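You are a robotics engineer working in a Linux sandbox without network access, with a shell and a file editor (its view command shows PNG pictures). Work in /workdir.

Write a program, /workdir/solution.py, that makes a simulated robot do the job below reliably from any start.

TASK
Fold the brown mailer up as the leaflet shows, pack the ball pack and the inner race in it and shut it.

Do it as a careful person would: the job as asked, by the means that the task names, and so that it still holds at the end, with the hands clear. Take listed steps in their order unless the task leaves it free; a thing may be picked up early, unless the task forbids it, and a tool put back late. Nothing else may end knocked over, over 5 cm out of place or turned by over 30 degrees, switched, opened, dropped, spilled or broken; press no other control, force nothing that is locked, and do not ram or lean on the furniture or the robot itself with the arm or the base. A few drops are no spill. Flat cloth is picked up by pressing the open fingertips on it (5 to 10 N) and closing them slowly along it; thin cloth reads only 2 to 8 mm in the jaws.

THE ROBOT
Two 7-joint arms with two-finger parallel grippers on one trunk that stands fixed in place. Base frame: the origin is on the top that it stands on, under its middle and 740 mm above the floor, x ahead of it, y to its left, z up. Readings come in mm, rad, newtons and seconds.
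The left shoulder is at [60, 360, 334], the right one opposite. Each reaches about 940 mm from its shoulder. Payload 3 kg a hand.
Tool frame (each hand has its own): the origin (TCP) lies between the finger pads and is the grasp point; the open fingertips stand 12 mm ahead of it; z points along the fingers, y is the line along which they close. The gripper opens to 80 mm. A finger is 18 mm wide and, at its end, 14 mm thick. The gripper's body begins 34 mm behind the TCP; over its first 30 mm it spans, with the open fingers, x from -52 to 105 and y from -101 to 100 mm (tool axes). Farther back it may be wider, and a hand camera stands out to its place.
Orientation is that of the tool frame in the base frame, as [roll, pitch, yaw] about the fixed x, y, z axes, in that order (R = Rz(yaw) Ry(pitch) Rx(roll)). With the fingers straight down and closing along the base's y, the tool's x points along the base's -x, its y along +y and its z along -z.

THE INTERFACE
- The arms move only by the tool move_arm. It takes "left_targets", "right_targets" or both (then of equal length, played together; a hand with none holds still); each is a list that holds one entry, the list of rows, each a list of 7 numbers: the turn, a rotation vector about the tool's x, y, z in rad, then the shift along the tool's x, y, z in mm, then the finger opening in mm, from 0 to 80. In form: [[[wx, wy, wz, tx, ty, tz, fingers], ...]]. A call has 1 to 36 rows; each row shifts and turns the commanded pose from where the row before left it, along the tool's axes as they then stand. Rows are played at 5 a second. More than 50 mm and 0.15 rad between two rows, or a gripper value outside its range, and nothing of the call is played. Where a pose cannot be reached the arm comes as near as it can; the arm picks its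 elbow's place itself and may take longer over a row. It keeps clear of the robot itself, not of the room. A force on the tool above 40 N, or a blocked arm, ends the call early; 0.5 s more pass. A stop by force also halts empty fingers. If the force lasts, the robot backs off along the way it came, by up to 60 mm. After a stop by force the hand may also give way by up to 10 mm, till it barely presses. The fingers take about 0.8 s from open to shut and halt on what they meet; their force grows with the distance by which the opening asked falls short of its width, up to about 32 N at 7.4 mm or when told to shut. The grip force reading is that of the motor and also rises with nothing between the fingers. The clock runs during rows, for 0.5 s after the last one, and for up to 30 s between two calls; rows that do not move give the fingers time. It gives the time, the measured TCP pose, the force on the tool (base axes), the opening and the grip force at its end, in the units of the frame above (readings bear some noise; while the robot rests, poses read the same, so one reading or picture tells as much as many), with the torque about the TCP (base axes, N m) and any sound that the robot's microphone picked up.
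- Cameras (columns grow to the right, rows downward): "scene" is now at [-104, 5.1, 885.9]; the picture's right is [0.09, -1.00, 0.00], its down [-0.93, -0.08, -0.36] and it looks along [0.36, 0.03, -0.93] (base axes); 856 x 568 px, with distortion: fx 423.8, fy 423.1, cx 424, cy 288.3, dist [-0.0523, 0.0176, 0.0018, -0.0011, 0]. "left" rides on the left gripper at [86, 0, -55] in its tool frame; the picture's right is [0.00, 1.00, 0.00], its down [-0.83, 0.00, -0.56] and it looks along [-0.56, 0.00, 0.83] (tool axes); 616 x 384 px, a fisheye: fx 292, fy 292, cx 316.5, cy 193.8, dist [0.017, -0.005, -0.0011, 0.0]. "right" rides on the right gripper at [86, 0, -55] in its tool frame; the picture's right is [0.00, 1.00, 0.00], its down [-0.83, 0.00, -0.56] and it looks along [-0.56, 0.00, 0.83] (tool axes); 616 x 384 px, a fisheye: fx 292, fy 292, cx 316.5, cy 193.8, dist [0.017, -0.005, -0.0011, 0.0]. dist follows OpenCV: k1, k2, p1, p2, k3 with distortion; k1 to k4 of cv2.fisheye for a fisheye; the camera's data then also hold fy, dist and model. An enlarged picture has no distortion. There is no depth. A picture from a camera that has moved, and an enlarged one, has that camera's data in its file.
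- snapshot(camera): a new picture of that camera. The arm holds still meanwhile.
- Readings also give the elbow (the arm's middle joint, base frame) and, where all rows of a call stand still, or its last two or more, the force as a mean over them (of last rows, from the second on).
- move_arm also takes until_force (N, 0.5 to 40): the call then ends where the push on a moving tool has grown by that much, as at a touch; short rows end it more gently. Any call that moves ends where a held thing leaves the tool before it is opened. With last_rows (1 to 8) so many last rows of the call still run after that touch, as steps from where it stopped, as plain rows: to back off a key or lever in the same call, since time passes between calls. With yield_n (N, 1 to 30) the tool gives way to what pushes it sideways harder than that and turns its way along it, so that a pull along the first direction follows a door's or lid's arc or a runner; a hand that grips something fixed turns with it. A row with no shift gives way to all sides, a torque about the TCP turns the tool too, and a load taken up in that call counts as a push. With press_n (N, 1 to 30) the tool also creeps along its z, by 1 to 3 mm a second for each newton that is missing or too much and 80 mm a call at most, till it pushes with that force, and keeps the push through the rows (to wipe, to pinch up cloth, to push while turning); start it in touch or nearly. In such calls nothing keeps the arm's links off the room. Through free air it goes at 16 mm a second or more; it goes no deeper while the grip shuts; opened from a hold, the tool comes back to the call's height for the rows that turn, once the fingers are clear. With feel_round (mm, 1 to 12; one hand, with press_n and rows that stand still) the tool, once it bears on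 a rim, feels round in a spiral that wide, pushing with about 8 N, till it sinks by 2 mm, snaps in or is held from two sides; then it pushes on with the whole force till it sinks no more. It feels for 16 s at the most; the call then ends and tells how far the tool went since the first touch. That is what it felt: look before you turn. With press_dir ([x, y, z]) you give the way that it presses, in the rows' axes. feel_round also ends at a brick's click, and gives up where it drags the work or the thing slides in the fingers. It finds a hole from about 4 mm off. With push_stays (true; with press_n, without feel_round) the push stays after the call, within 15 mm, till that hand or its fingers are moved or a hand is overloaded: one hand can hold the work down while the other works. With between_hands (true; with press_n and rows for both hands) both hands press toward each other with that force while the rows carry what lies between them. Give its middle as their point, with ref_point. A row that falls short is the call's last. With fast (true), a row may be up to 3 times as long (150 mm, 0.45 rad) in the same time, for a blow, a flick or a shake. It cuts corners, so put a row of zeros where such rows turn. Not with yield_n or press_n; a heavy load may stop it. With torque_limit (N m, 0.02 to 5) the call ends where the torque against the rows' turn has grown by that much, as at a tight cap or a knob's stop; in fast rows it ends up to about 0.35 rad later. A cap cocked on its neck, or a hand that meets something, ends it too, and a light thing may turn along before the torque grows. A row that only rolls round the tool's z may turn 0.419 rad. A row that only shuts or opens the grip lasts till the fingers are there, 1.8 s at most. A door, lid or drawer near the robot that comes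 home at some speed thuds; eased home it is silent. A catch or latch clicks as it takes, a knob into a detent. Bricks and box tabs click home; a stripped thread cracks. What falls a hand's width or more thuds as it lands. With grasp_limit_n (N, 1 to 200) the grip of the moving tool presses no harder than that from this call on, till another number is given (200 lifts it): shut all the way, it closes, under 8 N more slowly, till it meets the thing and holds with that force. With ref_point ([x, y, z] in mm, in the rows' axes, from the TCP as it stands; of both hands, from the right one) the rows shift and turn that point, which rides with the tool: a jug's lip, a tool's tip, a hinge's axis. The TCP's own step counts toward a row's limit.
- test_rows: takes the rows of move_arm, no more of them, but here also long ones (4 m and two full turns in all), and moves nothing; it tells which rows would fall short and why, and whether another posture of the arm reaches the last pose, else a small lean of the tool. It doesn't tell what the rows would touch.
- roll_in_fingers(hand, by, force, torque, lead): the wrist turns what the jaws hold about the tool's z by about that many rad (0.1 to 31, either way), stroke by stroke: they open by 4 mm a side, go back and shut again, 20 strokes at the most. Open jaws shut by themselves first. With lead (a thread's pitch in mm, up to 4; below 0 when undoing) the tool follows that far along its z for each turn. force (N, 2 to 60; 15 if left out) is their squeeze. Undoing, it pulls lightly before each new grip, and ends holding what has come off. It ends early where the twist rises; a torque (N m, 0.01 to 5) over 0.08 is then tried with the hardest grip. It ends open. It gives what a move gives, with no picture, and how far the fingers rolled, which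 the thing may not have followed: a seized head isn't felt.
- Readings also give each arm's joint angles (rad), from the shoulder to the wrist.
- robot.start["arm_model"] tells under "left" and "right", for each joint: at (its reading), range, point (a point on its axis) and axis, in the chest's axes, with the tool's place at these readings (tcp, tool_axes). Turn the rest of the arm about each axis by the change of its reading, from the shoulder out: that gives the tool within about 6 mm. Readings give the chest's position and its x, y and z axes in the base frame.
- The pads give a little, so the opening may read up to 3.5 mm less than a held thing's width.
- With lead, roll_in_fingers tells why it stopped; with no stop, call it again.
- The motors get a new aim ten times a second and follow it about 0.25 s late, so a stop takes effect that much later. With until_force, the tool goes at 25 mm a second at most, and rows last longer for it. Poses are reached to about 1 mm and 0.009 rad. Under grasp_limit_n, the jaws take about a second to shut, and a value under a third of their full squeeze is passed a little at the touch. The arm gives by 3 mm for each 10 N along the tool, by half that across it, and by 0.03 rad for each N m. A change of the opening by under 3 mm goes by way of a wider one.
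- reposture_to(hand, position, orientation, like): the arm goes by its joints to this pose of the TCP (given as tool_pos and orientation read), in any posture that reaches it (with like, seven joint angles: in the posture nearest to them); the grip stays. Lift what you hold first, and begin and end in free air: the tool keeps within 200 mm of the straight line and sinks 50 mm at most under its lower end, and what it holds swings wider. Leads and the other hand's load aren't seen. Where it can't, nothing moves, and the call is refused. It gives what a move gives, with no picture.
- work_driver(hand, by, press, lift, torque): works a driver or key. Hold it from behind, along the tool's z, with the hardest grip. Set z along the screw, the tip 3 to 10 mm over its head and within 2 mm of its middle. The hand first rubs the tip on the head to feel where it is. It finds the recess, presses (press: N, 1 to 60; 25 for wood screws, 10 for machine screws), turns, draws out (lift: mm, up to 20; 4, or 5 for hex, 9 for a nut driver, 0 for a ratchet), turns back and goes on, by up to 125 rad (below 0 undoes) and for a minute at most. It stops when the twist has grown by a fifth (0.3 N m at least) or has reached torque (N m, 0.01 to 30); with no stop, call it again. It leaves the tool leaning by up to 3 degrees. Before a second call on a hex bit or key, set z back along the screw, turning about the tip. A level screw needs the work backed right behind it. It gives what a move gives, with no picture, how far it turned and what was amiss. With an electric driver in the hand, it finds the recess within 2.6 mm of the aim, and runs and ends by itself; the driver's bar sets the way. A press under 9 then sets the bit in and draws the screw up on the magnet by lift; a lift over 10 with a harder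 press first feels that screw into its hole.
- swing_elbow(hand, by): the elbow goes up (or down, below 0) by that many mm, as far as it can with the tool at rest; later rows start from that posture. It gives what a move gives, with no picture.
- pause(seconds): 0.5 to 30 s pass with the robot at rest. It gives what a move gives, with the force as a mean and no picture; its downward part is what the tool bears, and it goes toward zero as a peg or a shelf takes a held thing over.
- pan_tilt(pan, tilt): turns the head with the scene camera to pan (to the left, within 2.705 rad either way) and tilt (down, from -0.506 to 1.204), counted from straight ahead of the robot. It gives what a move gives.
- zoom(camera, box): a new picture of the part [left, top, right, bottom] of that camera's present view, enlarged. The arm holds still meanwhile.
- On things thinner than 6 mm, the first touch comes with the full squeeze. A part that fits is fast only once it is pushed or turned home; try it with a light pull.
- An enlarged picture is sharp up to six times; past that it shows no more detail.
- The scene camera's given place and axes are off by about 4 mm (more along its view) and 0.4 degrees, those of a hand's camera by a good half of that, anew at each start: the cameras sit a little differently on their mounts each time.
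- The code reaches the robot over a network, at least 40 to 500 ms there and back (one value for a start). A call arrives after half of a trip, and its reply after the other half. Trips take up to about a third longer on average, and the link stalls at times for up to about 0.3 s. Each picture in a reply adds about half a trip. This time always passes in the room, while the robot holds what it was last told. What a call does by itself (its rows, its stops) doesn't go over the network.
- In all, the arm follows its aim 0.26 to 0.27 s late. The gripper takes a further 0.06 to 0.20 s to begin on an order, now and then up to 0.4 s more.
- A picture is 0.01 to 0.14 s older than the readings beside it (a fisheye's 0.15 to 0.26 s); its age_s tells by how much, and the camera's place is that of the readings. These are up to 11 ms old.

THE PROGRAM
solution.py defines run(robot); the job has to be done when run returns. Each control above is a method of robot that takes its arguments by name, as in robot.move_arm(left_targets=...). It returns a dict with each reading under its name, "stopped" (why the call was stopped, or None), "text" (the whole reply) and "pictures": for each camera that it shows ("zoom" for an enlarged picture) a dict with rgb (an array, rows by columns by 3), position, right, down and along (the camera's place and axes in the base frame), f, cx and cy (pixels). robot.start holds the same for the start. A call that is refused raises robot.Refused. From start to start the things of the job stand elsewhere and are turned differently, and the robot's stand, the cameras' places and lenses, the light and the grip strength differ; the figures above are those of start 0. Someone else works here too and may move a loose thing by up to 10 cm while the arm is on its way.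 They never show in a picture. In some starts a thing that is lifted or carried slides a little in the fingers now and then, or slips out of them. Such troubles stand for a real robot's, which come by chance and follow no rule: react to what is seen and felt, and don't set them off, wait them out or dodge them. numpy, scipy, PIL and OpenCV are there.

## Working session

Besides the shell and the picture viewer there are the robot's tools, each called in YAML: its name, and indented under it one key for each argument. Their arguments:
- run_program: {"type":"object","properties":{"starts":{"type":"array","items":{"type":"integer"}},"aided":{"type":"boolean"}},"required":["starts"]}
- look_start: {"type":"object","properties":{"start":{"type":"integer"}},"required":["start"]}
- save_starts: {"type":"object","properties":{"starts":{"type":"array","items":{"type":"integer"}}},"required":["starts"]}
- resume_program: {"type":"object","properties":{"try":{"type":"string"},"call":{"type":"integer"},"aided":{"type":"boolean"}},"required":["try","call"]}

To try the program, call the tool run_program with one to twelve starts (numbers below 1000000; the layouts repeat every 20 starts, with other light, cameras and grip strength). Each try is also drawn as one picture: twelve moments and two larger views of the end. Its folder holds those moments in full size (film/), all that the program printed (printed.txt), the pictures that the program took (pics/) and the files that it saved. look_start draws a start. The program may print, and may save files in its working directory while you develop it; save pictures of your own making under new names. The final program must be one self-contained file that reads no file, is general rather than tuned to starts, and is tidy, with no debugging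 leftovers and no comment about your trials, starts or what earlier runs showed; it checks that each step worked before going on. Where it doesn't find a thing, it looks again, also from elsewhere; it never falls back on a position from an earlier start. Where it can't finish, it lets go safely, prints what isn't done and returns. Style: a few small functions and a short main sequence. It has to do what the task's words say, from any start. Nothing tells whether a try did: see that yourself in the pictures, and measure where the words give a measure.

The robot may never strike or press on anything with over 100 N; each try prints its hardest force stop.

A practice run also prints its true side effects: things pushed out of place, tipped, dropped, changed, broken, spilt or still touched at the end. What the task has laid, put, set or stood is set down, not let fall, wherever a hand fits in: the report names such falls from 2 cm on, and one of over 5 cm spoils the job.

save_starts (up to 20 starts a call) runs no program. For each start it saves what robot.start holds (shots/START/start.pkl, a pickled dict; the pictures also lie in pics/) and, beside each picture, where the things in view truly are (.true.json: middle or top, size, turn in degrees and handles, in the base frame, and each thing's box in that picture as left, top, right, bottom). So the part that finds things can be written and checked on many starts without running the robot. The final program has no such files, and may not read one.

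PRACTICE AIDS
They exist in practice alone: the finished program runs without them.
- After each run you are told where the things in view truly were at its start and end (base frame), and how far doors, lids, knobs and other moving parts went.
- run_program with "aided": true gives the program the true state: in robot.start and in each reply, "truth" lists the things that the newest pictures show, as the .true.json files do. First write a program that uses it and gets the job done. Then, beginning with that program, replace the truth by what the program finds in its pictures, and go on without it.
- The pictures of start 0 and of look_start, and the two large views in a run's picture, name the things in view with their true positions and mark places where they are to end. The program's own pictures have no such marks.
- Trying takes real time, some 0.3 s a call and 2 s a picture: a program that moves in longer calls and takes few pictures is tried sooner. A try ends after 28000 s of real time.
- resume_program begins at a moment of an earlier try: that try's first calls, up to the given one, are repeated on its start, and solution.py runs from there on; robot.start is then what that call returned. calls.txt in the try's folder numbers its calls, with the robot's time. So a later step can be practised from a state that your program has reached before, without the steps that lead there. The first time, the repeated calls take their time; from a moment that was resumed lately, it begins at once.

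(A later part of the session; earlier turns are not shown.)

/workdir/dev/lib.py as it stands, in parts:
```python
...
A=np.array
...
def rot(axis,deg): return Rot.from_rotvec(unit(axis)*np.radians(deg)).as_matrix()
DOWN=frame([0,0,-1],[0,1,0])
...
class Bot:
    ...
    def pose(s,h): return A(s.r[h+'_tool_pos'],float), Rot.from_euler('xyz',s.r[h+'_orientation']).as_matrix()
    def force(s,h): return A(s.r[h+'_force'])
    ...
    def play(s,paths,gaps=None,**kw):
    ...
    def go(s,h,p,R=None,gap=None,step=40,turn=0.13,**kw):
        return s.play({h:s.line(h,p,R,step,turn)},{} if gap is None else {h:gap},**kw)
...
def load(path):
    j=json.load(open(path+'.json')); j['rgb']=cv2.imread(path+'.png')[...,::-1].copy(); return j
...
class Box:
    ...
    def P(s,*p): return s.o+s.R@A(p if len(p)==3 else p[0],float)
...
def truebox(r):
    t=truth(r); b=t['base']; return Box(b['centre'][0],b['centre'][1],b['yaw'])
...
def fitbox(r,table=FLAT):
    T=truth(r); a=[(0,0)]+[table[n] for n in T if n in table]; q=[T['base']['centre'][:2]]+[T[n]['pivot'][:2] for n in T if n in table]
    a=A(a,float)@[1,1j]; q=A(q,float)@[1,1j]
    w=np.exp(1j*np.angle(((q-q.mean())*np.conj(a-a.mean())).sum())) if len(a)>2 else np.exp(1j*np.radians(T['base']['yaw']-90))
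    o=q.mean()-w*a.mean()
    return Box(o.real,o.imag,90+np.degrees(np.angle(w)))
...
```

```bash
cd /workdir
cat > solution.py <<'EOF'
import sys; sys.path.insert(0,'/workdir/dev')
from lib import *
Z=[0,0,1]; Y=[0,1,0]; X=[1,0,0]
def run(robot):
    b=Bot(robot); B=truebox(b.r)
    b.go('left',B.P(10,0,100),B.R@DOWN)
    b.r=robot.snapshot(camera='scene')|{k:v for k,v in b.r.items() if k!='truth'}
    sgn=1
    for gap,f,step,turn in ((80,1.5,3,0),(80,1.5,10,0),(80,3,3,0),(80,3,10,0),(80,2,5,20),(80,4,5,20),(0,1.5,5,0),(0,3,12,0)):
        B=fitbox(b.r); t0=b.r['time']
        b.go('left',B.P(0,0,19),B.R@DOWN,gap=gap,step=10); b.go('left',B.P(0,0,15.6),step=1)
        b.play({'left':[b.cmd['left']]*5},press_n=f); f0=b.force('left'); p0,R0=b.pose('left')
        p,R=b.cmd['left']; b.go('left',p+A([60*sgn,0,0]),rot(Z,turn*sgn)@R,step=step,press_n=f)
        B2=fitbox(b.r); p1,R1=b.pose('left')
        print(gap,f,step,turn,'F',f0,b.force('left'),'hand',p1-p0,'blank',(B2.o-B.o)[:2],'%.1f'%np.degrees(Rot.from_matrix(B2.R@B.R.T).as_rotvec()[2]),'t %.1f'%(b.r['time']-t0))
        b.go('left',b.cmd['left'][0]+A([0,0,8]))
        sgn=-sgn
EOF
```

```text
(no output)
```

run_program:
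  starts: [10]
  aided: true

```text
start 10: the program ran to its end; ended at 78 s after 42 calls; force stops 2, the hardest at 40 N; side effects: none; picture: runs/017_start10/film.png
truly, at the start (base frame, mm): brown mailer middle [232.0, 9.0, 2.0], turned 88.0 degrees; ball pack middle [139.0, 246.0, 10.0], turned -54.0 degrees; brown mailer inside top [228.0, 9.0, 3.0], turned 88.0 degrees; inner race middle [69.0, -221.0, 10.0], turned -97.0 degrees; brown mailer right front ear middle [323.0, 121.0, 2.0], turned to -0.0 degrees (shut 90.0, open 0.0); brown mailer left front ear middle [316.0, -108.0, 2.0], turned to -0.0 degrees (shut 90.0, open 0.0); brown mailer right inner wall middle [237.0, 206.0, 2.0], turned to 0.0 degrees (shut 90.0, open 0.0); brown mailer right wall top middle [236.0, 171.0, 2.0], turned to 0.0 degrees (shut 90.0, open 0.0); brown mailer right outer wall middle [235.0, 135.0, 2.0], turned to -0.0 degrees (shut 90.0, open 0.0); brown mailer front wall middle [320.0, 6.0, 2.0], turned to 0.0 degrees (shut 90.0, open 0.0)
truly, at the end (base frame, mm): brown mailer middle [236.0, -3.0, 2.0], turned 88.0 degrees; ball pack middle [139.0, 246.0, 10.0], turned -54.0 degrees; inner race middle [69.0, -221.0, 10.0], turned -97.0 degrees; brown mailer back wall middle [146.0, 1.0, 2.0], turned to 0.0 degrees (shut 90.0, open 0.0); brown mailer front wall middle [324.0, -7.0, 2.0], turned to 0.1 degrees (shut 90.0, open 0.0); brown mailer left back ear middle [143.0, -114.0, 2.0], turned to 0.0 degrees (shut 90.0, open 0.0); brown mailer right back ear middle [153.0, 116.0, 2.0], turned to 0.0 degrees (shut 90.0, open 0.0); brown mailer left outer wall middle [230.0, -129.0, 2.0], turned to 0.0 degrees (shut 90.0, open 0.0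); brown mailer right outer wall middle [241.0, 123.0, 2.0], turned to 0.0 degrees (shut 90.0, open 0.0); brown mailer lid middle [59.0, 5.0, 2.0], turned to -0.0 degrees (shut 90.0, open 0.0); brown mailer left wall top middle [229.0, -165.0, 2.0], turned to 0.0 degrees (shut 90.0, open 0.0); brown mailer left front ear middle [318.0, -122.0, 2.0], turned to 0.0 degrees (shut 90.0, open 0.0); brown mailer right wall top middle [243.0, 159.0, 2.0], turned to 0.0 degrees (shut 90.0, open 0.0); brown mailer right front ear middle [328.0, 108.0, 2.0], turned to 0.0 degrees (shut 90.0, open 0.0); brown mailer left lid wing middle [55.0, -101.0, 2.0], turned to 0.0 degrees (shut 90.0, open 0.0); brown mailer right lid wing middle [64.0, 111.0, 2.0], turned to 0.0 degrees (shut 90.0, open 0.0)
truly, parts that move: brown mailer right front ear turns from 90 (shut) to 0 (open) degrees: -0 at the start, -0 to -0 on the way, 0 at the end; brown mailer left front ear turns from 90 (shut) to 0 (open) degrees: -0 at the start, -0 to -0 on the way, 0 at the end; brown mailer right inner wall turns from 90 (shut) to 0 (open) degrees: 0 at the start, 0 to 0 on the way, 0 at the end; brown mailer right wall top turns from 90 (shut) to 0 (open) degrees: 0 at the start, 0 to 0 on the way, 0 at the end; brown mailer right outer wall turns from 90 (shut) to 0 (open) degrees: -0 at the start, -0 to 0.2 on the way, 0 at the end; brown mailer front wall turns from 90 (shut) to 0 (open) degrees: 0 at the start, 0 to 0.1 on the way, 0.1 at the end; brown mailer back wall turns from 90 (shut) to 0 (open) degrees: -0 at the start, -0 to -0 on the way, 0 at the end; brown mailer left outer wall turns from 90 (shut) to 0 (open) degrees: -0 at the start, -0 to -0 on the way, 0 at the end
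80 1.5 3 0 F [ 0.8 -0.1  0. ] [-0.1  0.3  0.9] hand [59.3 -0.1  0.3] blank [ 8.8 -1.1] -0.0 t 11.1
80 1.5 10 0 F [0.3 1.5 3.3] [ 0.4 -1.6  2.1] hand [-60.   -0.2  -0.1] blank [-8.4 -1.3] -0.1 t 7.3
80 3 3 0 F [-0.1  0.4  3.1] [-1.3 -0.6  3.4] hand [59.9  0.3  0. ] blank [18.  -2.5] -0.1 t 10.1
80 3 10 0 F [-0.6  0.5  3.1] [ 1.2 -0.3  3.8] hand [-60.    0.1   0.3] blank [-11.4  -1. ] 0.2 t 7.1
80 2 5 20 F [-0.9  0.7  0.2] [-0.3 -0.6  3.8] hand [59.9  0.  -0.1] blank [15.9 -0.8] 1.3 t 8.3
80 4 5 20 F [-0.5  0.2  3.3] [2.1 1.8 5.7] hand [-59.9  -0.4   0. ] blank [-19.5  -3.2] -2.1 t 8.3
STOPPED stopped in row 12 (left hand): the force on the tool passed its limit at 40 N (the reading
0 1.5 5 0 F [0.  0.5 3.7] [ 0.4  0.4 -0.4] hand [48.6  0.6 -0.2] blank [10.4 -1.4] -0.1 t 8.1
STOPPED stopped in row 5 (left hand): the force on the tool passed its limit at 40 N (the readings
0 3 12 0 F [0.1 1.3 2.4] [ 0.2 -0.4  0.7] hand [-40.3   0.7   0. ] blank [-9.4 -0.8] 0.1 t 6.7
```

```bash
cd /workdir; cat dev/lib.py; cat solution.py; ls runs dev
```

```text
import numpy as np, json, pickle, cv2
from scipy.spatial.transform import Rotation as Rot, Slerp
np.set_printoptions(precision=1, suppress=True, linewidth=160)
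A=np.array
def unit(v):
    v=A(v,float); return v/np.linalg.norm(v)
def frame(z,y=None,x=None):
    z=unit(z)
    if y is not None:
        y=A(y,float); y=unit(y-z*(y@z)); x=np.cross(y,z)
    else:
        x=A(x,float); x=unit(x-z*(x@z)); y=np.cross(z,x)
    return np.column_stack([x,y,z])
def rot(axis,deg): return Rot.from_rotvec(unit(axis)*np.radians(deg)).as_matrix()
DOWN=frame([0,0,-1],[0,1,0])
HANDS=('left','right')
class Bot:
    def __init__(s,robot):
        s.robot=robot; s.r=robot.start; s.cmd={}; s.gap={}
        for h in HANDS:
            s.cmd[h]=s.pose(h); s.gap[h]=float(np.clip(s.r[h+'_finger_gap'],0,80))
    def pose(s,h): return A(s.r[h+'_tool_pos'],float), Rot.from_euler('xyz',s.r[h+'_orientation']).as_matrix()
    def force(s,h): return A(s.r[h+'_force'])
    def rows(s,h,poses,gaps):
        p,R=s.cmd[h]; out=[]
        for (q,Q),g in zip(poses,gaps):
            out.append([*Rot.from_matrix(R.T@Q).as_rotvec(),*(R.T@(q-p)),float(g)]); p,R=q,Q
        return [[float(v) for v in r] for r in out]
    def line(s,h,p,R=None,step=40,turn=0.13,n=None,start=None):
        p0,R0=start or s.cmd[h]; p=A(p,float); R=R0 if R is None else R
        w=Rot.from_matrix(R0.T@R).as_rotvec()
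        n=n or max(1,int(np.ceil(max(np.linalg.norm(p-p0)/step,np.linalg.norm(w)/turn))))
        return [(p0+(p-p0)*k/n,R0@Rot.from_rotvec(w*k/n).as_matrix()) for k in range(1,n+1)]
    def play(s,paths,gaps=None,**kw):
        gaps=gaps or {}
        n=max(len(v) for v in paths.values())
        for k in range(0,n,36):
            args={}
            for h,P in paths.items():
                P=list(P)+[P[-1]]*(n-len(P))
                g=gaps.get(h,s.gap[h]); g=list(g)+[g[-1]]*(n-len(g)) if np.ndim(g) else [g]*n
                args[h+'_targets']=[s.rows(h,P[k:k+36],g[k:k+36])]
                s.cmd[h]=P[k:k+36][-1]; s.gap[h]=g[k:k+36][-1]
            for h in HANDS:
                if h not in paths: s.cmd[h]=s.pose(h)
            s.r=s.robot.move_arm(**args,**kw)
            if 'press_n' in kw:
                for h in paths: s.cmd[h]=s.pose(h)
            if s.r['stopped']:
                print('STOPPED',s.r['stopped'][:90])
                for h in paths: s.cmd[h]=s.pose(h)
                break
        return s.r
    def go(s,h,p,R=None,gap=None,step=40,turn=0.13,**kw):
        return s.play({h:s.line(h,p,R,step,turn)},{} if gap is None else {h:gap},**kw)
    def show(s,tag=''):
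        for h in HANDS:
            p,R=s.pose(h); q,Q=s.cmd[h]
            print(tag,h,p,'err',p-q,'%.1f'%np.degrees(Rot.from_matrix(R.T@Q).magnitude()),'F',s.force(h),'gap',s.r[h+'_finger_gap'],'q',np.round(s.r[h+'_joint angles'],2).tolist())
def project(c,X):
    d=A(X,float)-A(c['position']); x,y,z=d@A(c['right']),d@A(c['down']),d@A(c['along'])
    k=c.get('dist'); fy=c.get('fy',c['f'])
    if c.get('model')=='fisheye':
        r=np.hypot(x,y)+1e-9; t=np.arctan2(r,z); td=t*(1+k[0]*t**2+k[1]*t**4+k[2]*t**6+k[3]*t**8); u,v=x/r*td,y/r*td
    else:
        u,v=x/z,y/z
        if k is not None:
            r2=u*u+v*v; m=1+k[0]*r2+k[1]*r2**2+k[4]*r2**3
            u,v=u*m+2*k[2]*u*v+k[3]*(r2+2*u*u), v*m+k[2]*(r2+2*v*v)+2*k[3]*u*v
    return np.stack([u*c['f']+c['cx'],v*fy+c['cy']],-1)
def ray(c,uv):
    uv=A(uv,float); K=A([[c['f'],0,c['cx']],[0,c.get('fy',c['f']),c['cy']],[0,0,1]]); P=uv.reshape(-1,1,2)
    if c.get('model')=='fisheye': n=cv2.fisheye.undistortPoints(P,K,A(c['dist'],float))
    else: n=cv2.undistortPoints(P,K,A(c.get('dist',np.zeros(5)),float))
    n=n.reshape(uv.shape); return n[...,:1]*A(c['right'])+n[...,1:]*A(c['down'])+A(c['along'])
def onplane(c,uv,z):
    d=ray(c,uv); P=A(c['position']); return P+d*((z-P[2])/d[...,2:])
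def load(path):
    j=json.load(open(path+'.json')); j['rgb']=cv2.imread(path+'.png')[...,::-1].copy(); return j
def save(name,rgb): cv2.imwrite(name,np.ascontiguousarray(rgb[...,::-1]))
def truth(r): return {t['name'].replace('brown mailer','').strip() or 'base':t for t in r.get('truth',[])}
def angles(r):
    T=truth(r); s=' '.join('%s=%.0f'%(''.join(w[0] for w in n.split()),t['now']) for n,t in T.items() if 'now' in t)
    b=T.get('base'); return s+(' | base %s yaw %s tilt %s'%(b['centre'],b['yaw'],b['tilt']) if b else '')
class Box:
    def __init__(s,x,y,yaw): s.o=A([x,y,0.]); s.R=rot([0,0,1],yaw-90)
    def P(s,*p): return s.o+s.R@A(p if len(p)==3 else p[0],float)
    def loc(s,p): return s.R.T@(A(p)-s.o)
def truebox(r):
    t=truth(r); b=t['base']; return Box(b['centre'][0],b['centre'][1],b['yaw'])
def via(b,h,*poses,step=40,turn=0.13):
    out=[]; st=b.cmd[h]
    for p,R in poses:
        out+=b.line(h,p,R,step,turn,start=st); st=out[-1]
    return out
PIV={'front wall':(56.5,0),'back wall':(-56.5,0),'right outer wall':(0,93),'left outer wall':(0,-93)}
FLAT={'front wall':(56.5,0),'back wall':(-56.5,0),'right outer wall':(0,93),'left outer wall':(0,-93),'right wall top':(0,158),'left wall top':(0,-158),'right inner wall':(0,165),'left inner wall':(0,-165),'right front ear':(89.5,89.5),'left front ear':(89.5,-89.5),'right back ear':(-89.5,89.5),'left back ear':(-89.5,-89.5),'lid':(-121.5,0)}
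def fitbox(r,table=FLAT):
    T=truth(r); a=[(0,0)]+[table[n] for n in T if n in table]; q=[T['base']['centre'][:2]]+[T[n]['pivot'][:2] for n in T if n in table]
    a=A(a,float)@[1,1j]; q=A(q,float)@[1,1j]
    w=np.exp(1j*np.angle(((q-q.mean())*np.conj(a-a.mean())).sum())) if len(a)>2 else np.exp(1j*np.radians(T['base']['yaw']-90))
    o=q.mean()-w*a.mean()
    return Box(o.real,o.imag,90+np.degrees(np.angle(w)))
def tip(R,n,gap=0):
    m=R.T@unit(n); return R@A([8*np.tanh(m[0]*6),(13+gap/2)*np.tanh(m[1]*6),12])
import sys; sys.path.insert(0,'/workdir/dev')
from lib import *
Z=[0,0,1]; Y=[0,1,0]; X=[1,0,0]
def run(robot):
    b=Bot(robot); B=truebox(b.r)
    b.go('left',B.P(10,0,100),B.R@DOWN)
    b.r=robot.snapshot(camera='scene')|{k:v for k,v in b.r.items() if k!='truth'}
    sgn=1
    for gap,f,step,turn in ((80,1.5,3,0),(80,1.5,10,0),(80,3,3,0),(80,3,10,0),(80,2,5,20),(80,4,5,20),(0,1.5,5,0),(0,3,12,0)):
        B=fitbox(b.r); t0=b.r['time']
        b.go('left',B.P(0,0,19),B.R@DOWN,gap=gap,step=10); b.go('left',B.P(0,0,15.6),step=1)
        b.play({'left':[b.cmd['left']]*5},press_n=f); f0=b.force('left'); p0,R0=b.pose('left')
        p,R=b.cmd['left']; b.go('left',p+A([60*sgn,0,0]),rot(Z,turn*sgn)@R,step=step,press_n=f)
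        B2=fitbox(b.r); p1,R1=b.pose('left')
        print(gap,f,step,turn,'F',f0,b.force('left'),'hand',p1-p0,'blank',(B2.o-B.o)[:2],'%.1f'%np.degrees(Rot.from_matrix(B2.R@B.R.T).as_rotvec()[2]),'t %.1f'%(b.r['time']-t0))
        b.go('left',b.cmd['left'][0]+A([0,0,8]))
        sgn=-sgn
dev:
__pycache__
hand.pkl
kin.py
lib.py
mont.py
ortho.py

runs:
002_start11
003_start11
004_start11
005_start10
006_start10
007_start10
008_start10
009_start10
010_start10
011_start10
012_start10
013_start10
014_start10
014_start14
015_start14
016_start14
017_start10
```

View /workdir/pics/leaflet.png

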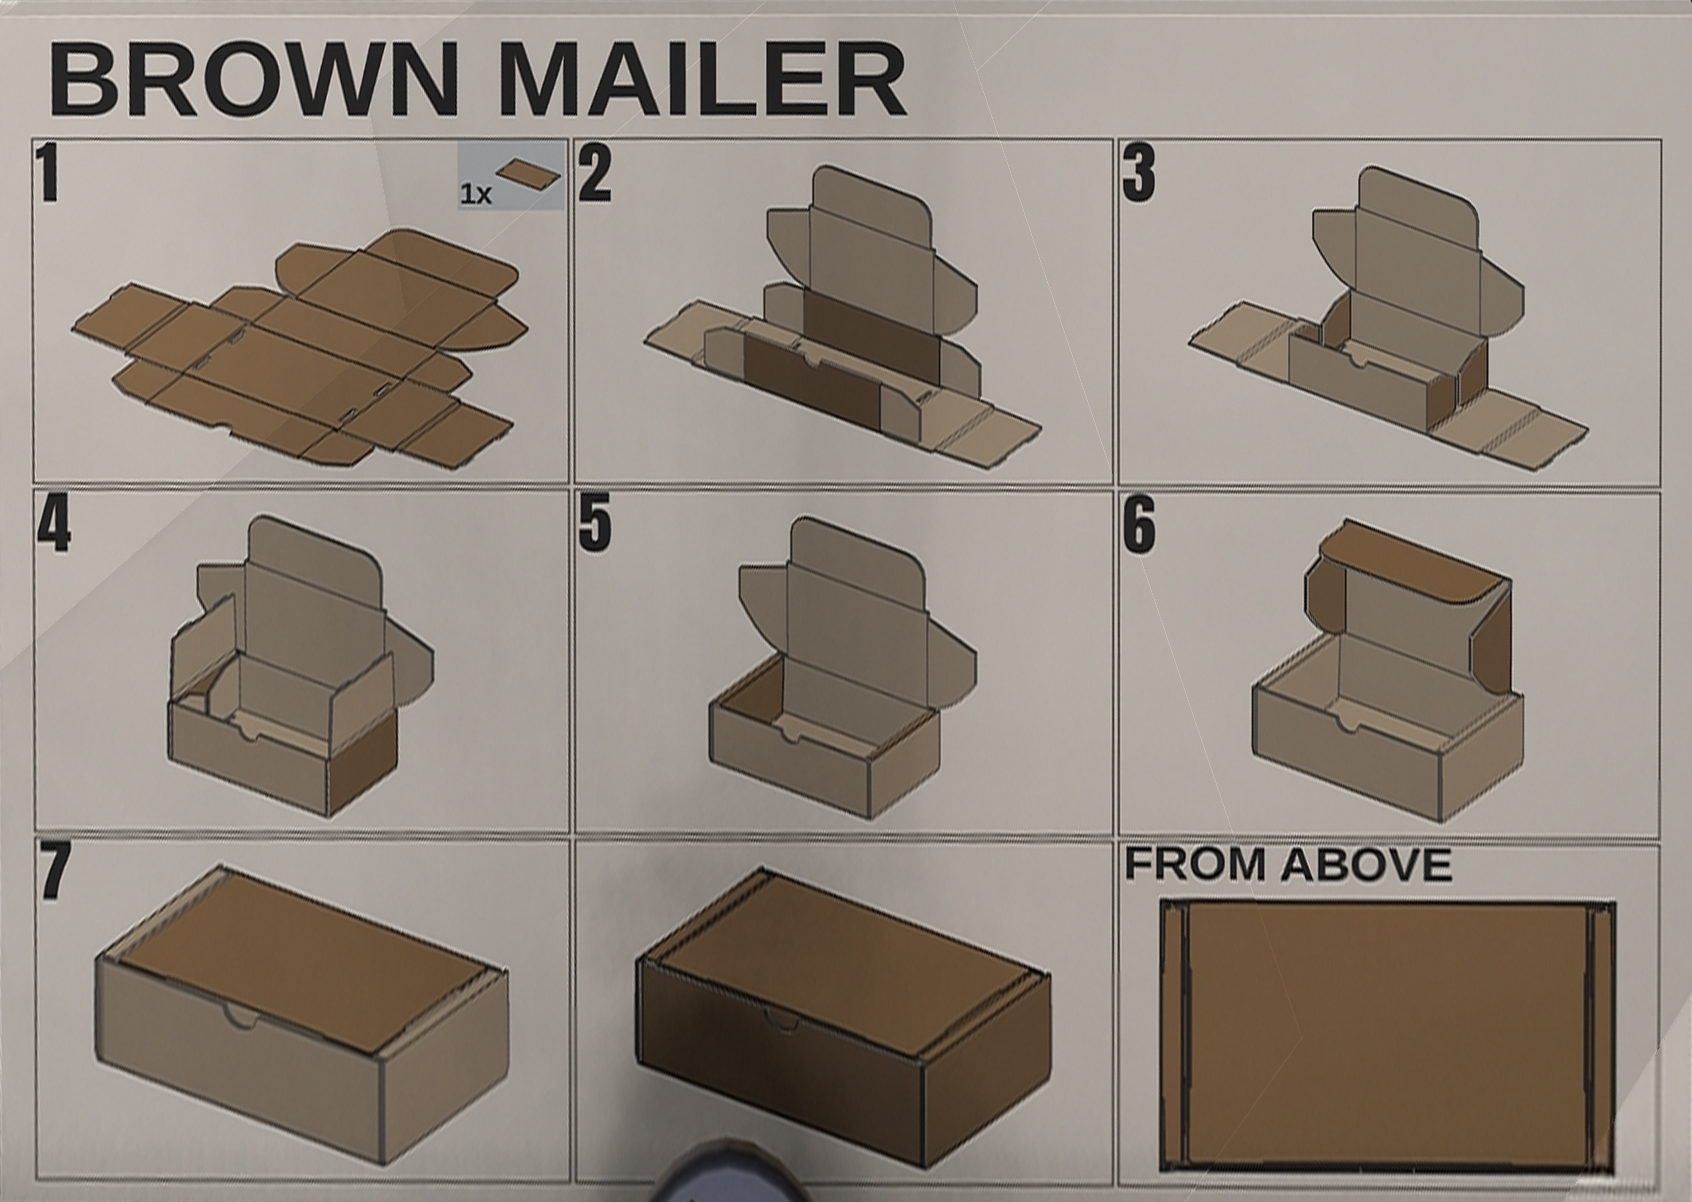

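View /workdir/start0/pics/000_scene.png

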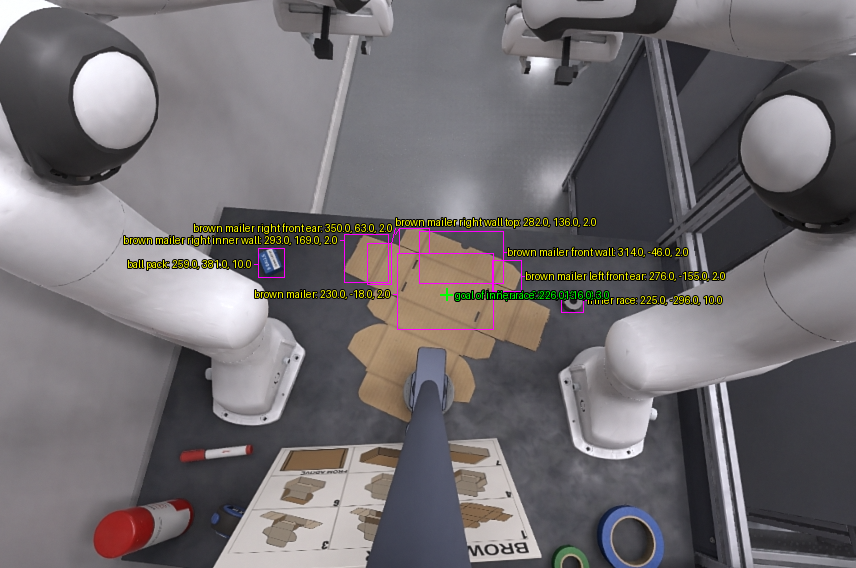

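```bash
cd /workdir; ls runs/016_start14 runs/017_start10; cat runs/016_start14/printed.txt | cut -c1-220 | tail -40; cat runs/017_start10/printed.txt; cat dev/kin.py; cat dev/mont.py
```

```text
runs/016_start14:
calls.txt
film
film.png
pics
printed.txt
solution.py

runs/017_start10:
calls.txt
film
film.png
pics
printed.txt
solution.py
 left [263.1  87.2  20.7] err [-1.3 -0.5  0.7] 0.4 F [0.  0.5 0. ] gap 0.2 q [-1.47, -0.4, 2.48, 2.87, -0.32, -0.12, 1.61]
 right [464.3 -40.1 -13.8] err [0.9 0.7 0.2] 0.2 F [ 0.7 -0.1  0.6] gap 0.0 q [0.14, 1.24, 0.25, 1.38, 0.66, 1.76, 0.51]
STOPPED stopped in row 7 (left hand): the force on the tool changed by as much as was asked; the c
under [127.8 -74.3 -11.9] [0.2 0.1 0.3] fw 0.0 ear -0.0 [283.0, 30.0, 2.0] 103.0
5 [126.3 -73.2  -2.2] [-0.  -1.8 -1. ] fw 6.5 ear -0.0 [283.0, 30.0, 2.0] 103.0
10 [126.4 -72.2   1.6] [-0.9 -0.9 -4.1] fw 9.8 ear -0.0 [283.0, 30.0, 2.0] 103.0
20 [126.  -71.5  10.4] [ 0.1 -1.6 -4. ] fw 15.8 ear -0.0 [283.0, 31.0, 3.0] 104.0
30 [122.9 -71.   20. ] [ 1.5 -3.2 -3.6] fw 25.1 ear -0.0 [283.0, 30.0, 4.0] 103.0
45 [114.9 -72.   32.9] [ 2.  -2.5 -4.6] fw 40.0 ear -0.0 [282.0, 30.0, 4.0] 103.0
60 [105.2 -72.5  42.6] [ 3.  -4.  -3.3] fw 55.2 ear -0.0 [282.0, 30.0, 3.0] 103.0
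45 [114.9 -70.9  33.6] [ 0.3 -0.9 -1.5] fw 44.3 ear -0.0 [282.0, 30.0, 2.0] 103.0
30 [122.  -71.   19.7] [-0.7  0.1 -0.6] fw 29.7 ear -0.0 [282.0, 30.0, 2.0] 103.0
20 [126.6 -70.5  11.4] [-0.5  0.1 -0.8] fw 27.1 ear -0.0 [282.0, 30.0, 2.0] 103.0
30 [122.9 -70.5  20.9] [-0.9 -0.3 -0.7] fw 30.3 ear -0.0 [282.0, 30.0, 2.0] 103.0
60 [105.5 -71.3  43.7] [ 1.4 -2.2 -3.5] fw 56.9 ear -0.0 [282.0, 29.0, 2.0] 103.0
90 [ 78.1 -71.9  55.8] [ 2.9 -2.5  1.2] fw 86.0 ear -0.0 [281.0, 29.0, 2.0] 102.0
70 [ 95.9 -71.7  49.3] [ 1.2  1.1 -0.8] fw 67.1 ear -0.0 [281.0, 29.0, 2.0] 102.0
50 [111.7 -70.6  37.4] [-0.1  0.6 -0.2] fw 48.0 ear -0.0 [281.0, 29.0, 2.0] 102.0
30 [122.7 -71.   20.2] [-0.9 -0.6 -0.1] fw 44.6 ear -0.0 [281.0, 29.0, 2.0] 102.0
60 [104.3 -71.3  43.3] [-0.3 -0.  -0.5] fw 57.1 ear -0.0 [281.0, 29.0, 2.0] 102.0
90 [ 79.  -72.   54.7] [ 2.6 -0.9 -0.8] fw 84.3 ear -0.0 [281.0, 29.0, 2.0] 102.0
120 [ 49.8 -70.4  55.6] [ 2.9 -0.6 -0.6] fw 114.1 ear -0.0 [280.0, 28.0, 2.0] 102.0
100 [ 68.4 -72.7  55.4] [ 1.3 -0.7  0.2] fw 94.5 ear -0.0 [280.0, 28.0, 2.0] 102.0
80 [ 86.5 -73.2  53.5] [ 0.5 -0.4 -0.3] fw 75.6 ear -0.0 [280.0, 28.0, 2.0] 101.0
60 [104.5 -72.3  44.2] [-0.7 -0.5 -0.1] fw 60.9 ear -0.0 [280.0, 28.0, 2.0] 101.0
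90 [ 78.5 -71.8  55.1] [ 1.4  0.4 -0.3] fw 84.3 ear -0.0 [280.0, 28.0, 2.0] 101.0
120 [ 49.7 -70.3  55.8] [ 2.4 -2.1 -0.1] fw 113.8 ear -0.0 [280.0, 28.0, 2.0] 101.0
150 [ 22.7 -65.2  48.5] [ 8.4 -5.   9.5] fw 138.4 ear -7.1 [278.0, 28.0, 2.0] 100.0
130 [ 37.2 -66.8  54.5] [-0.1  0.2  1.2] fw 123.1 ear -1.0 [278.0, 28.0, 2.0] 100.0
110 [ 58.6 -70.9  56.5] [ 0.2  0.1 -0.9] fw 101.0 ear -1.0 [278.0, 28.0, 2.0] 100.0
90 [ 77.6 -71.9  55. ] [ 0.4 -0.6  0.1] fw 81.2 ear -1.0 [278.0, 28.0, 2.0] 100.0
70 [ 96.  -72.3  49.2] [-1.  -0.7 -0.5] fw 76.7 ear -1.0 [278.0, 28.0, 2.0] 100.0
later [ 96.  -72.3  49.2] [-0.4 -0.6 -0.7] fw 76.7 ear -1.0 [278.0, 28.0, 2.0] 100.0
80 1.5 3 0 F [ 0.8 -0.1  0. ] [-0.1  0.3  0.9] hand [59.3 -0.1  0.3] blank [ 8.8 -1.1] -0.0 t 11.1
80 1.5 10 0 F [0.3 1.5 3.3] [ 0.4 -1.6  2.1] hand [-60.   -0.2  -0.1] blank [-8.4 -1.3] -0.1 t 7.3
80 3 3 0 F [-0.1  0.4  3.1] [-1.3 -0.6  3.4] hand [59.9  0.3  0. ] blank [18.  -2.5] -0.1 t 10.1
80 3 10 0 F [-0.6  0.5  3.1] [ 1.2 -0.3  3.8] hand [-60.    0.1   0.3] blank [-11.4  -1. ] 0.2 t 7.1
80 2 5 20 F [-0.9  0.7  0.2] [-0.3 -0.6  3.8] hand [59.9  0.  -0.1] blank [15.9 -0.8] 1.3 t 8.3
80 4 5 20 F [-0.5  0.2  3.3] [2.1 1.8 5.7] hand [-59.9  -0.4   0. ] blank [-19.5  -3.2] -2.1 t 8.3
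STOPPED stopped in row 12 (left hand): the force on the tool passed its limit at 40 N (the reading
0 1.5 5 0 F [0.  0.5 3.7] [ 0.4  0.4 -0.4] hand [48.6  0.6 -0.2] blank [10.4 -1.4] -0.1 t 8.1
STOPPED stopped in row 5 (left hand): the force on the tool passed its limit at 40 N (the readings
0 3 12 0 F [0.1 1.3 2.4] [ 0.2 -0.4  0.7] hand [-40.3   0.7   0. ] blank [-9.4 -0.8] 0.1 t 6.7
import sys; sys.path.insert(0,'/workdir/dev')
from lib import *
DH=[(0,333,0),(0,0,-90),(0,316,90),(82.5,0,90),(-82.5,0,-90),(0,0,90),(88,0,90)]
DH[4]=(-82.5,384,-90)
BASE={'left':A([60,360,1.]),'right':A([60,-360,1.])}
LO=A([-2.862,-1.728,-2.862,0.105,-2.862,-0.576,-3.648]); HI=A([2.862,1.728,2.862,3.037,2.862,3.124,2.077])
def std(h,q):
    s=-1 if h=='left' else 1
    return A([s*q[0],q[1],s*q[2],-q[3],s*q[4],np.pi-q[5],s*q[6]+np.pi/4])
SIGN={h:A([s,1,s,-1,s,-1,s]) for h,s in (('left',-1),('right',1))}
def frames(h,q):
    T=np.eye(4); T[:3,3]=BASE[h]; out=[]
    for (a,d,al),t in zip(DH,std(h,q)):
        ca,sa=np.cos(np.radians(al)),np.sin(np.radians(al)); c,s=np.cos(t),np.sin(t)
        T=T@A([[c,-s,0,a],[s*ca,c*ca,-sa,-sa*d],[s*sa,c*sa,ca,ca*d],[0,0,0,1]]); out.append(T)
    E=np.eye(4); E[:3,:3]=rot([0,0,1],135); E[2,3]=207
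    return out+[T@E]
def fk(h,q): T=frames(h,q)[-1]; return T[:3,3],T[:3,:3]
def jac(h,F):
    p=F[-1][:3,3]; ax=A([T[:3,2] for T in F[:7]])*SIGN[h][:,None]; o=A([T[:3,3] for T in F[:7]])
    return np.vstack([np.cross(ax,p-o).T/300,ax.T])
def ik(h,q,p,R,n=30,rest=None,gain=0.05):
    q=A(q,float); mid=(LO+HI)/2
    for i in range(n):
        F=frames(h,q); e=np.r_[(p-F[-1][:3,3])/300,Rot.from_matrix(R@F[-1][:3,:3].T).as_rotvec()]
        if i>3 and abs(e).max()<2e-4: break
        J=jac(h,F); m=np.minimum(q-LO,HI-q)
        g=np.where(m<0.35,np.sign(mid-q)*(0.35-m)*4,0)+(0 if rest is None else (rest-q)*A([.3,.3,1,.1,.3,.1,0]))
        free=np.ones(7,bool)
        for _ in range(3):
            Jf=J*free; Ji=Jf.T@np.linalg.inv(Jf@Jf.T+1e-4*np.eye(6))
            dq=Ji@e+((np.eye(7)-Ji@Jf)@(g*free)*gain if i<4 else 0); dq*=free
            bad=((q+dq>HI)|(q+dq<LO))&free
            if not bad.any(): break
            free&=~bad
        q=np.clip(q+dq*min(1,0.3/(abs(dq).max()+1e-9)),LO,HI)
    P,Q=fk(h,q); return q,np.linalg.norm(P-p)+300*Rot.from_matrix(R@Q.T).magnitude()
if __name__=='__main__':
    for i in (0,11):
        d=pickle.load(open(f'/workdir/shots/{i}/start.pkl','rb'))
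        for h in HANDS:
            p,R=fk(h,d[h+'_joint angles']); print(p,d[h+'_tool_pos'],np.round(Rot.from_matrix(R).as_euler('xyz'),3).tolist(),d[h+'_orientation'],frames(h,d[h+'_joint angles'])[3][:3,3],d[h+'_elbow'])
    print(fk('right',[0.12,0.06,0.09,2.59,1.66,1.3,0.5]),fk('left',[1.82,0.44,-0.57,2.67,-0.69,0.02,1.96]))
    F=frames('right',[-0.27,0.62,0.04,2.3,1.39,1.92,0.21]); print([T[:3,3] for T in F])
import sys,glob
from PIL import Image, ImageDraw
def mont(fs,cols=3,w=616,out='/workdir/pics/m.png'):
    ims=[Image.open(f).convert('RGB') for f in fs]; h=int(w*0.665)
    W=Image.new('RGB',(w*min(cols,len(ims)),h*((len(ims)+cols-1)//cols)))
    for j,(f,im) in enumerate(zip(fs,ims)):
        im=im.resize((w,int(w*im.size[1]/im.size[0])),Image.LANCZOS); ImageDraw.Draw(im).text((4,4),f.split('/')[-1],fill='yellow'); W.paste(im,((j%cols)*w,(j//cols)*h))
    W.save(out)
if __name__=='__main__':
    run=sorted(glob.glob('/workdir/runs/%s*'%(sys.argv[1] if len(sys.argv)>1 and sys.argv[1]!='-' else '')))[-1]
    fs=[f for f in sorted(glob.glob(run+'/pics/*.png')) if not f.split('/')[-1].startswith('000')]
    if len(sys.argv)>2 and sys.argv[2]!='-': fs=eval('fs[%s]'%sys.argv[2]) if ':' in sys.argv[2] else [fs[int(i)] for i in sys.argv[2].split(',')]
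    mont(fs,int(sys.argv[3]) if len(sys.argv)>3 else 3,int(sys.argv[4]) if len(sys.argv)>4 else 520); print(run,len(fs))
```

```bash
cd /workdir; cat runs/016_start14/calls.txt | cut -c1-200 | head -30; python3 - <<'E'
import json
for s in range(20):
    j=json.load(open(f'shots/{s}/pics/000_scene.true.json')) if True else 0
    if s==0: print(type(j), j.keys() if isinstance(j,dict) else len(j))
    L=j if isinstance(j,list) else j[list(j.keys())[-1]]
    d={t['name']:t for t in L}
    b=d['brown mailer']; print(s,b['centre'],b['yaw'],[ (n,d[n]['centre'],d[n].get('yaw')) for n in ('ball pack','inner race') if n in d])
E
```

```text
1 4.8 s move_arm
2 7.0 s move_arm
3 8.9 s move_arm
4 11.1 s move_arm
5 12.6 s pause
6 12.8 s snapshot
7 14.2 s move_arm
8 15.7 s pause
9 17.0 s move_arm
10 18.5 s pause
11 19.9 s move_arm
12 21.4 s pause
13 22.7 s move_arm
14 24.2 s pause
15 25.6 s move_arm
16 27.1 s pause
17 28.4 s move_arm
18 29.9 s pause
19 31.2 s move_arm
20 32.7 s pause
21 34.0 s move_arm
22 35.5 s pause
23 36.7 s move_arm
24 38.1 s pause
25 39.3 s move_arm
26 40.8 s pause
27 42.7 s move_arm
28 44.2 s pause
29 46.2 s move_arm
30 47.8 s pause
<class 'dict'> dict_keys(['time_s', 'things'])
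0 [230.0, -18.0, 2.0] 71.0 [('ball pack', [259.0, 381.0, 10.0], 33.0), ('inner race', [225.0, -296.0, 10.0], 119.0)]
1 [269.0, -26.0, 2.0] 76.0 [('ball pack', [263.0, 397.0, 10.0], -130.0), ('inner race', [340.0, -283.0, 10.0], -85.0)]
2 [220.0, -15.0, 2.0] 74.0 [('ball pack', [350.0, 248.0, 10.0], -62.0), ('inner race', [230.0, -305.0, 10.0], -42.0)]
3 [206.0, 7.0, 2.0] 107.0 [('ball pack', [224.0, 314.0, 10.0], 16.0), ('inner race', [174.0, -260.0, 10.0], -65.0)]
4 [226.0, -12.0, 2.0] 105.0 [('ball pack', [299.0, 316.0, 10.0], -109.0), ('inner race', [210.0, -295.0, 10.0], 20.0)]
5 [198.0, -24.0, 2.0] 118.0 [('ball pack', [225.0, 319.0, 10.0], 93.0), ('inner race', [224.0, -289.0, 10.0], 145.0)]
6 [247.0, 30.0, 2.0] 111.0 [('ball pack', [303.0, 393.0, 10.0], -104.0), ('inner race', [257.0, -361.0, 10.0], -69.0)]
7 [190.0, -7.0, 2.0] 113.0 [('ball pack', [231.0, 354.0, 10.0], -44.0), ('inner race', [334.0, -313.0, 10.0], -21.0)]
8 [188.0, 30.0, 2.0] 62.0 [('ball pack', [277.0, 322.0, 10.0], 111.0), ('inner race', [209.0, -305.0, 10.0], -118.0)]
9 [245.0, -39.0, 2.0] 103.0 [('ball pack', [217.0, 333.0, 10.0], -98.0), ('inner race', [203.0, -343.0, 10.0], -4.0)]
10 [232.0, 9.0, 2.0] 88.0 [('ball pack', [139.0, 246.0, 10.0], -54.0), ('inner race', [69.0, -221.0, 10.0], -97.0)]
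11 [220.0, 6.0, 2.0] 57.0 [('ball pack', [324.0, 324.0, 10.0], -73.0), ('inner race', [231.0, -346.0, 10.0], 41.0)]
12 [259.0, 31.0, 2.0] 110.0 [('ball pack', [259.0, 460.0, 10.0], 168.0), ('inner race', [346.0, -238.0, 10.0], -148.0)]
13 [273.0, 32.0, 2.0] 60.0 [('ball pack', [209.0, 303.0, 10.0], 99.0), ('inner race', [228.0, -326.0, 10.0], -150.0)]
14 [283.0, 30.0, 2.0] 103.0 [('ball pack', [303.0, 345.0, 10.0], -136.0), ('inner race', [331.0, -247.0, 10.0], -95.0)]
15 [248.0, 32.0, 2.0] 101.0 [('ball pack', [333.0, 278.0, 10.0], -158.0), ('inner race', [329.0, -415.0, 10.0], -174.0)]
16 [255.0, -12.0, 2.0] 109.0 [('ball pack', [311.0, 333.0, 10.0], -178.0), ('inner race', [190.0, -293.0, 10.0], -161.0)]
17 [219.0, 48.0, 2.0] 101.0 [('ball pack', [262.0, 327.0, 10.0], 59.0), ('inner race', [288.0, -286.0, 10.0], 51.0)]
18 [253.0, -37.0, 2.0] 63.0 [('ball pack', [246.0, 388.0, 10.0], -157.0), ('inner race', [314.0, -338.0, 10.0], -6.0)]
19 [217.0, 11.0, 2.0] 114.0 [('ball pack', [342.0, 243.0, 10.0], 98.0), ('inner race', [302.0, -336.0, 10.0], 26.0)]
```

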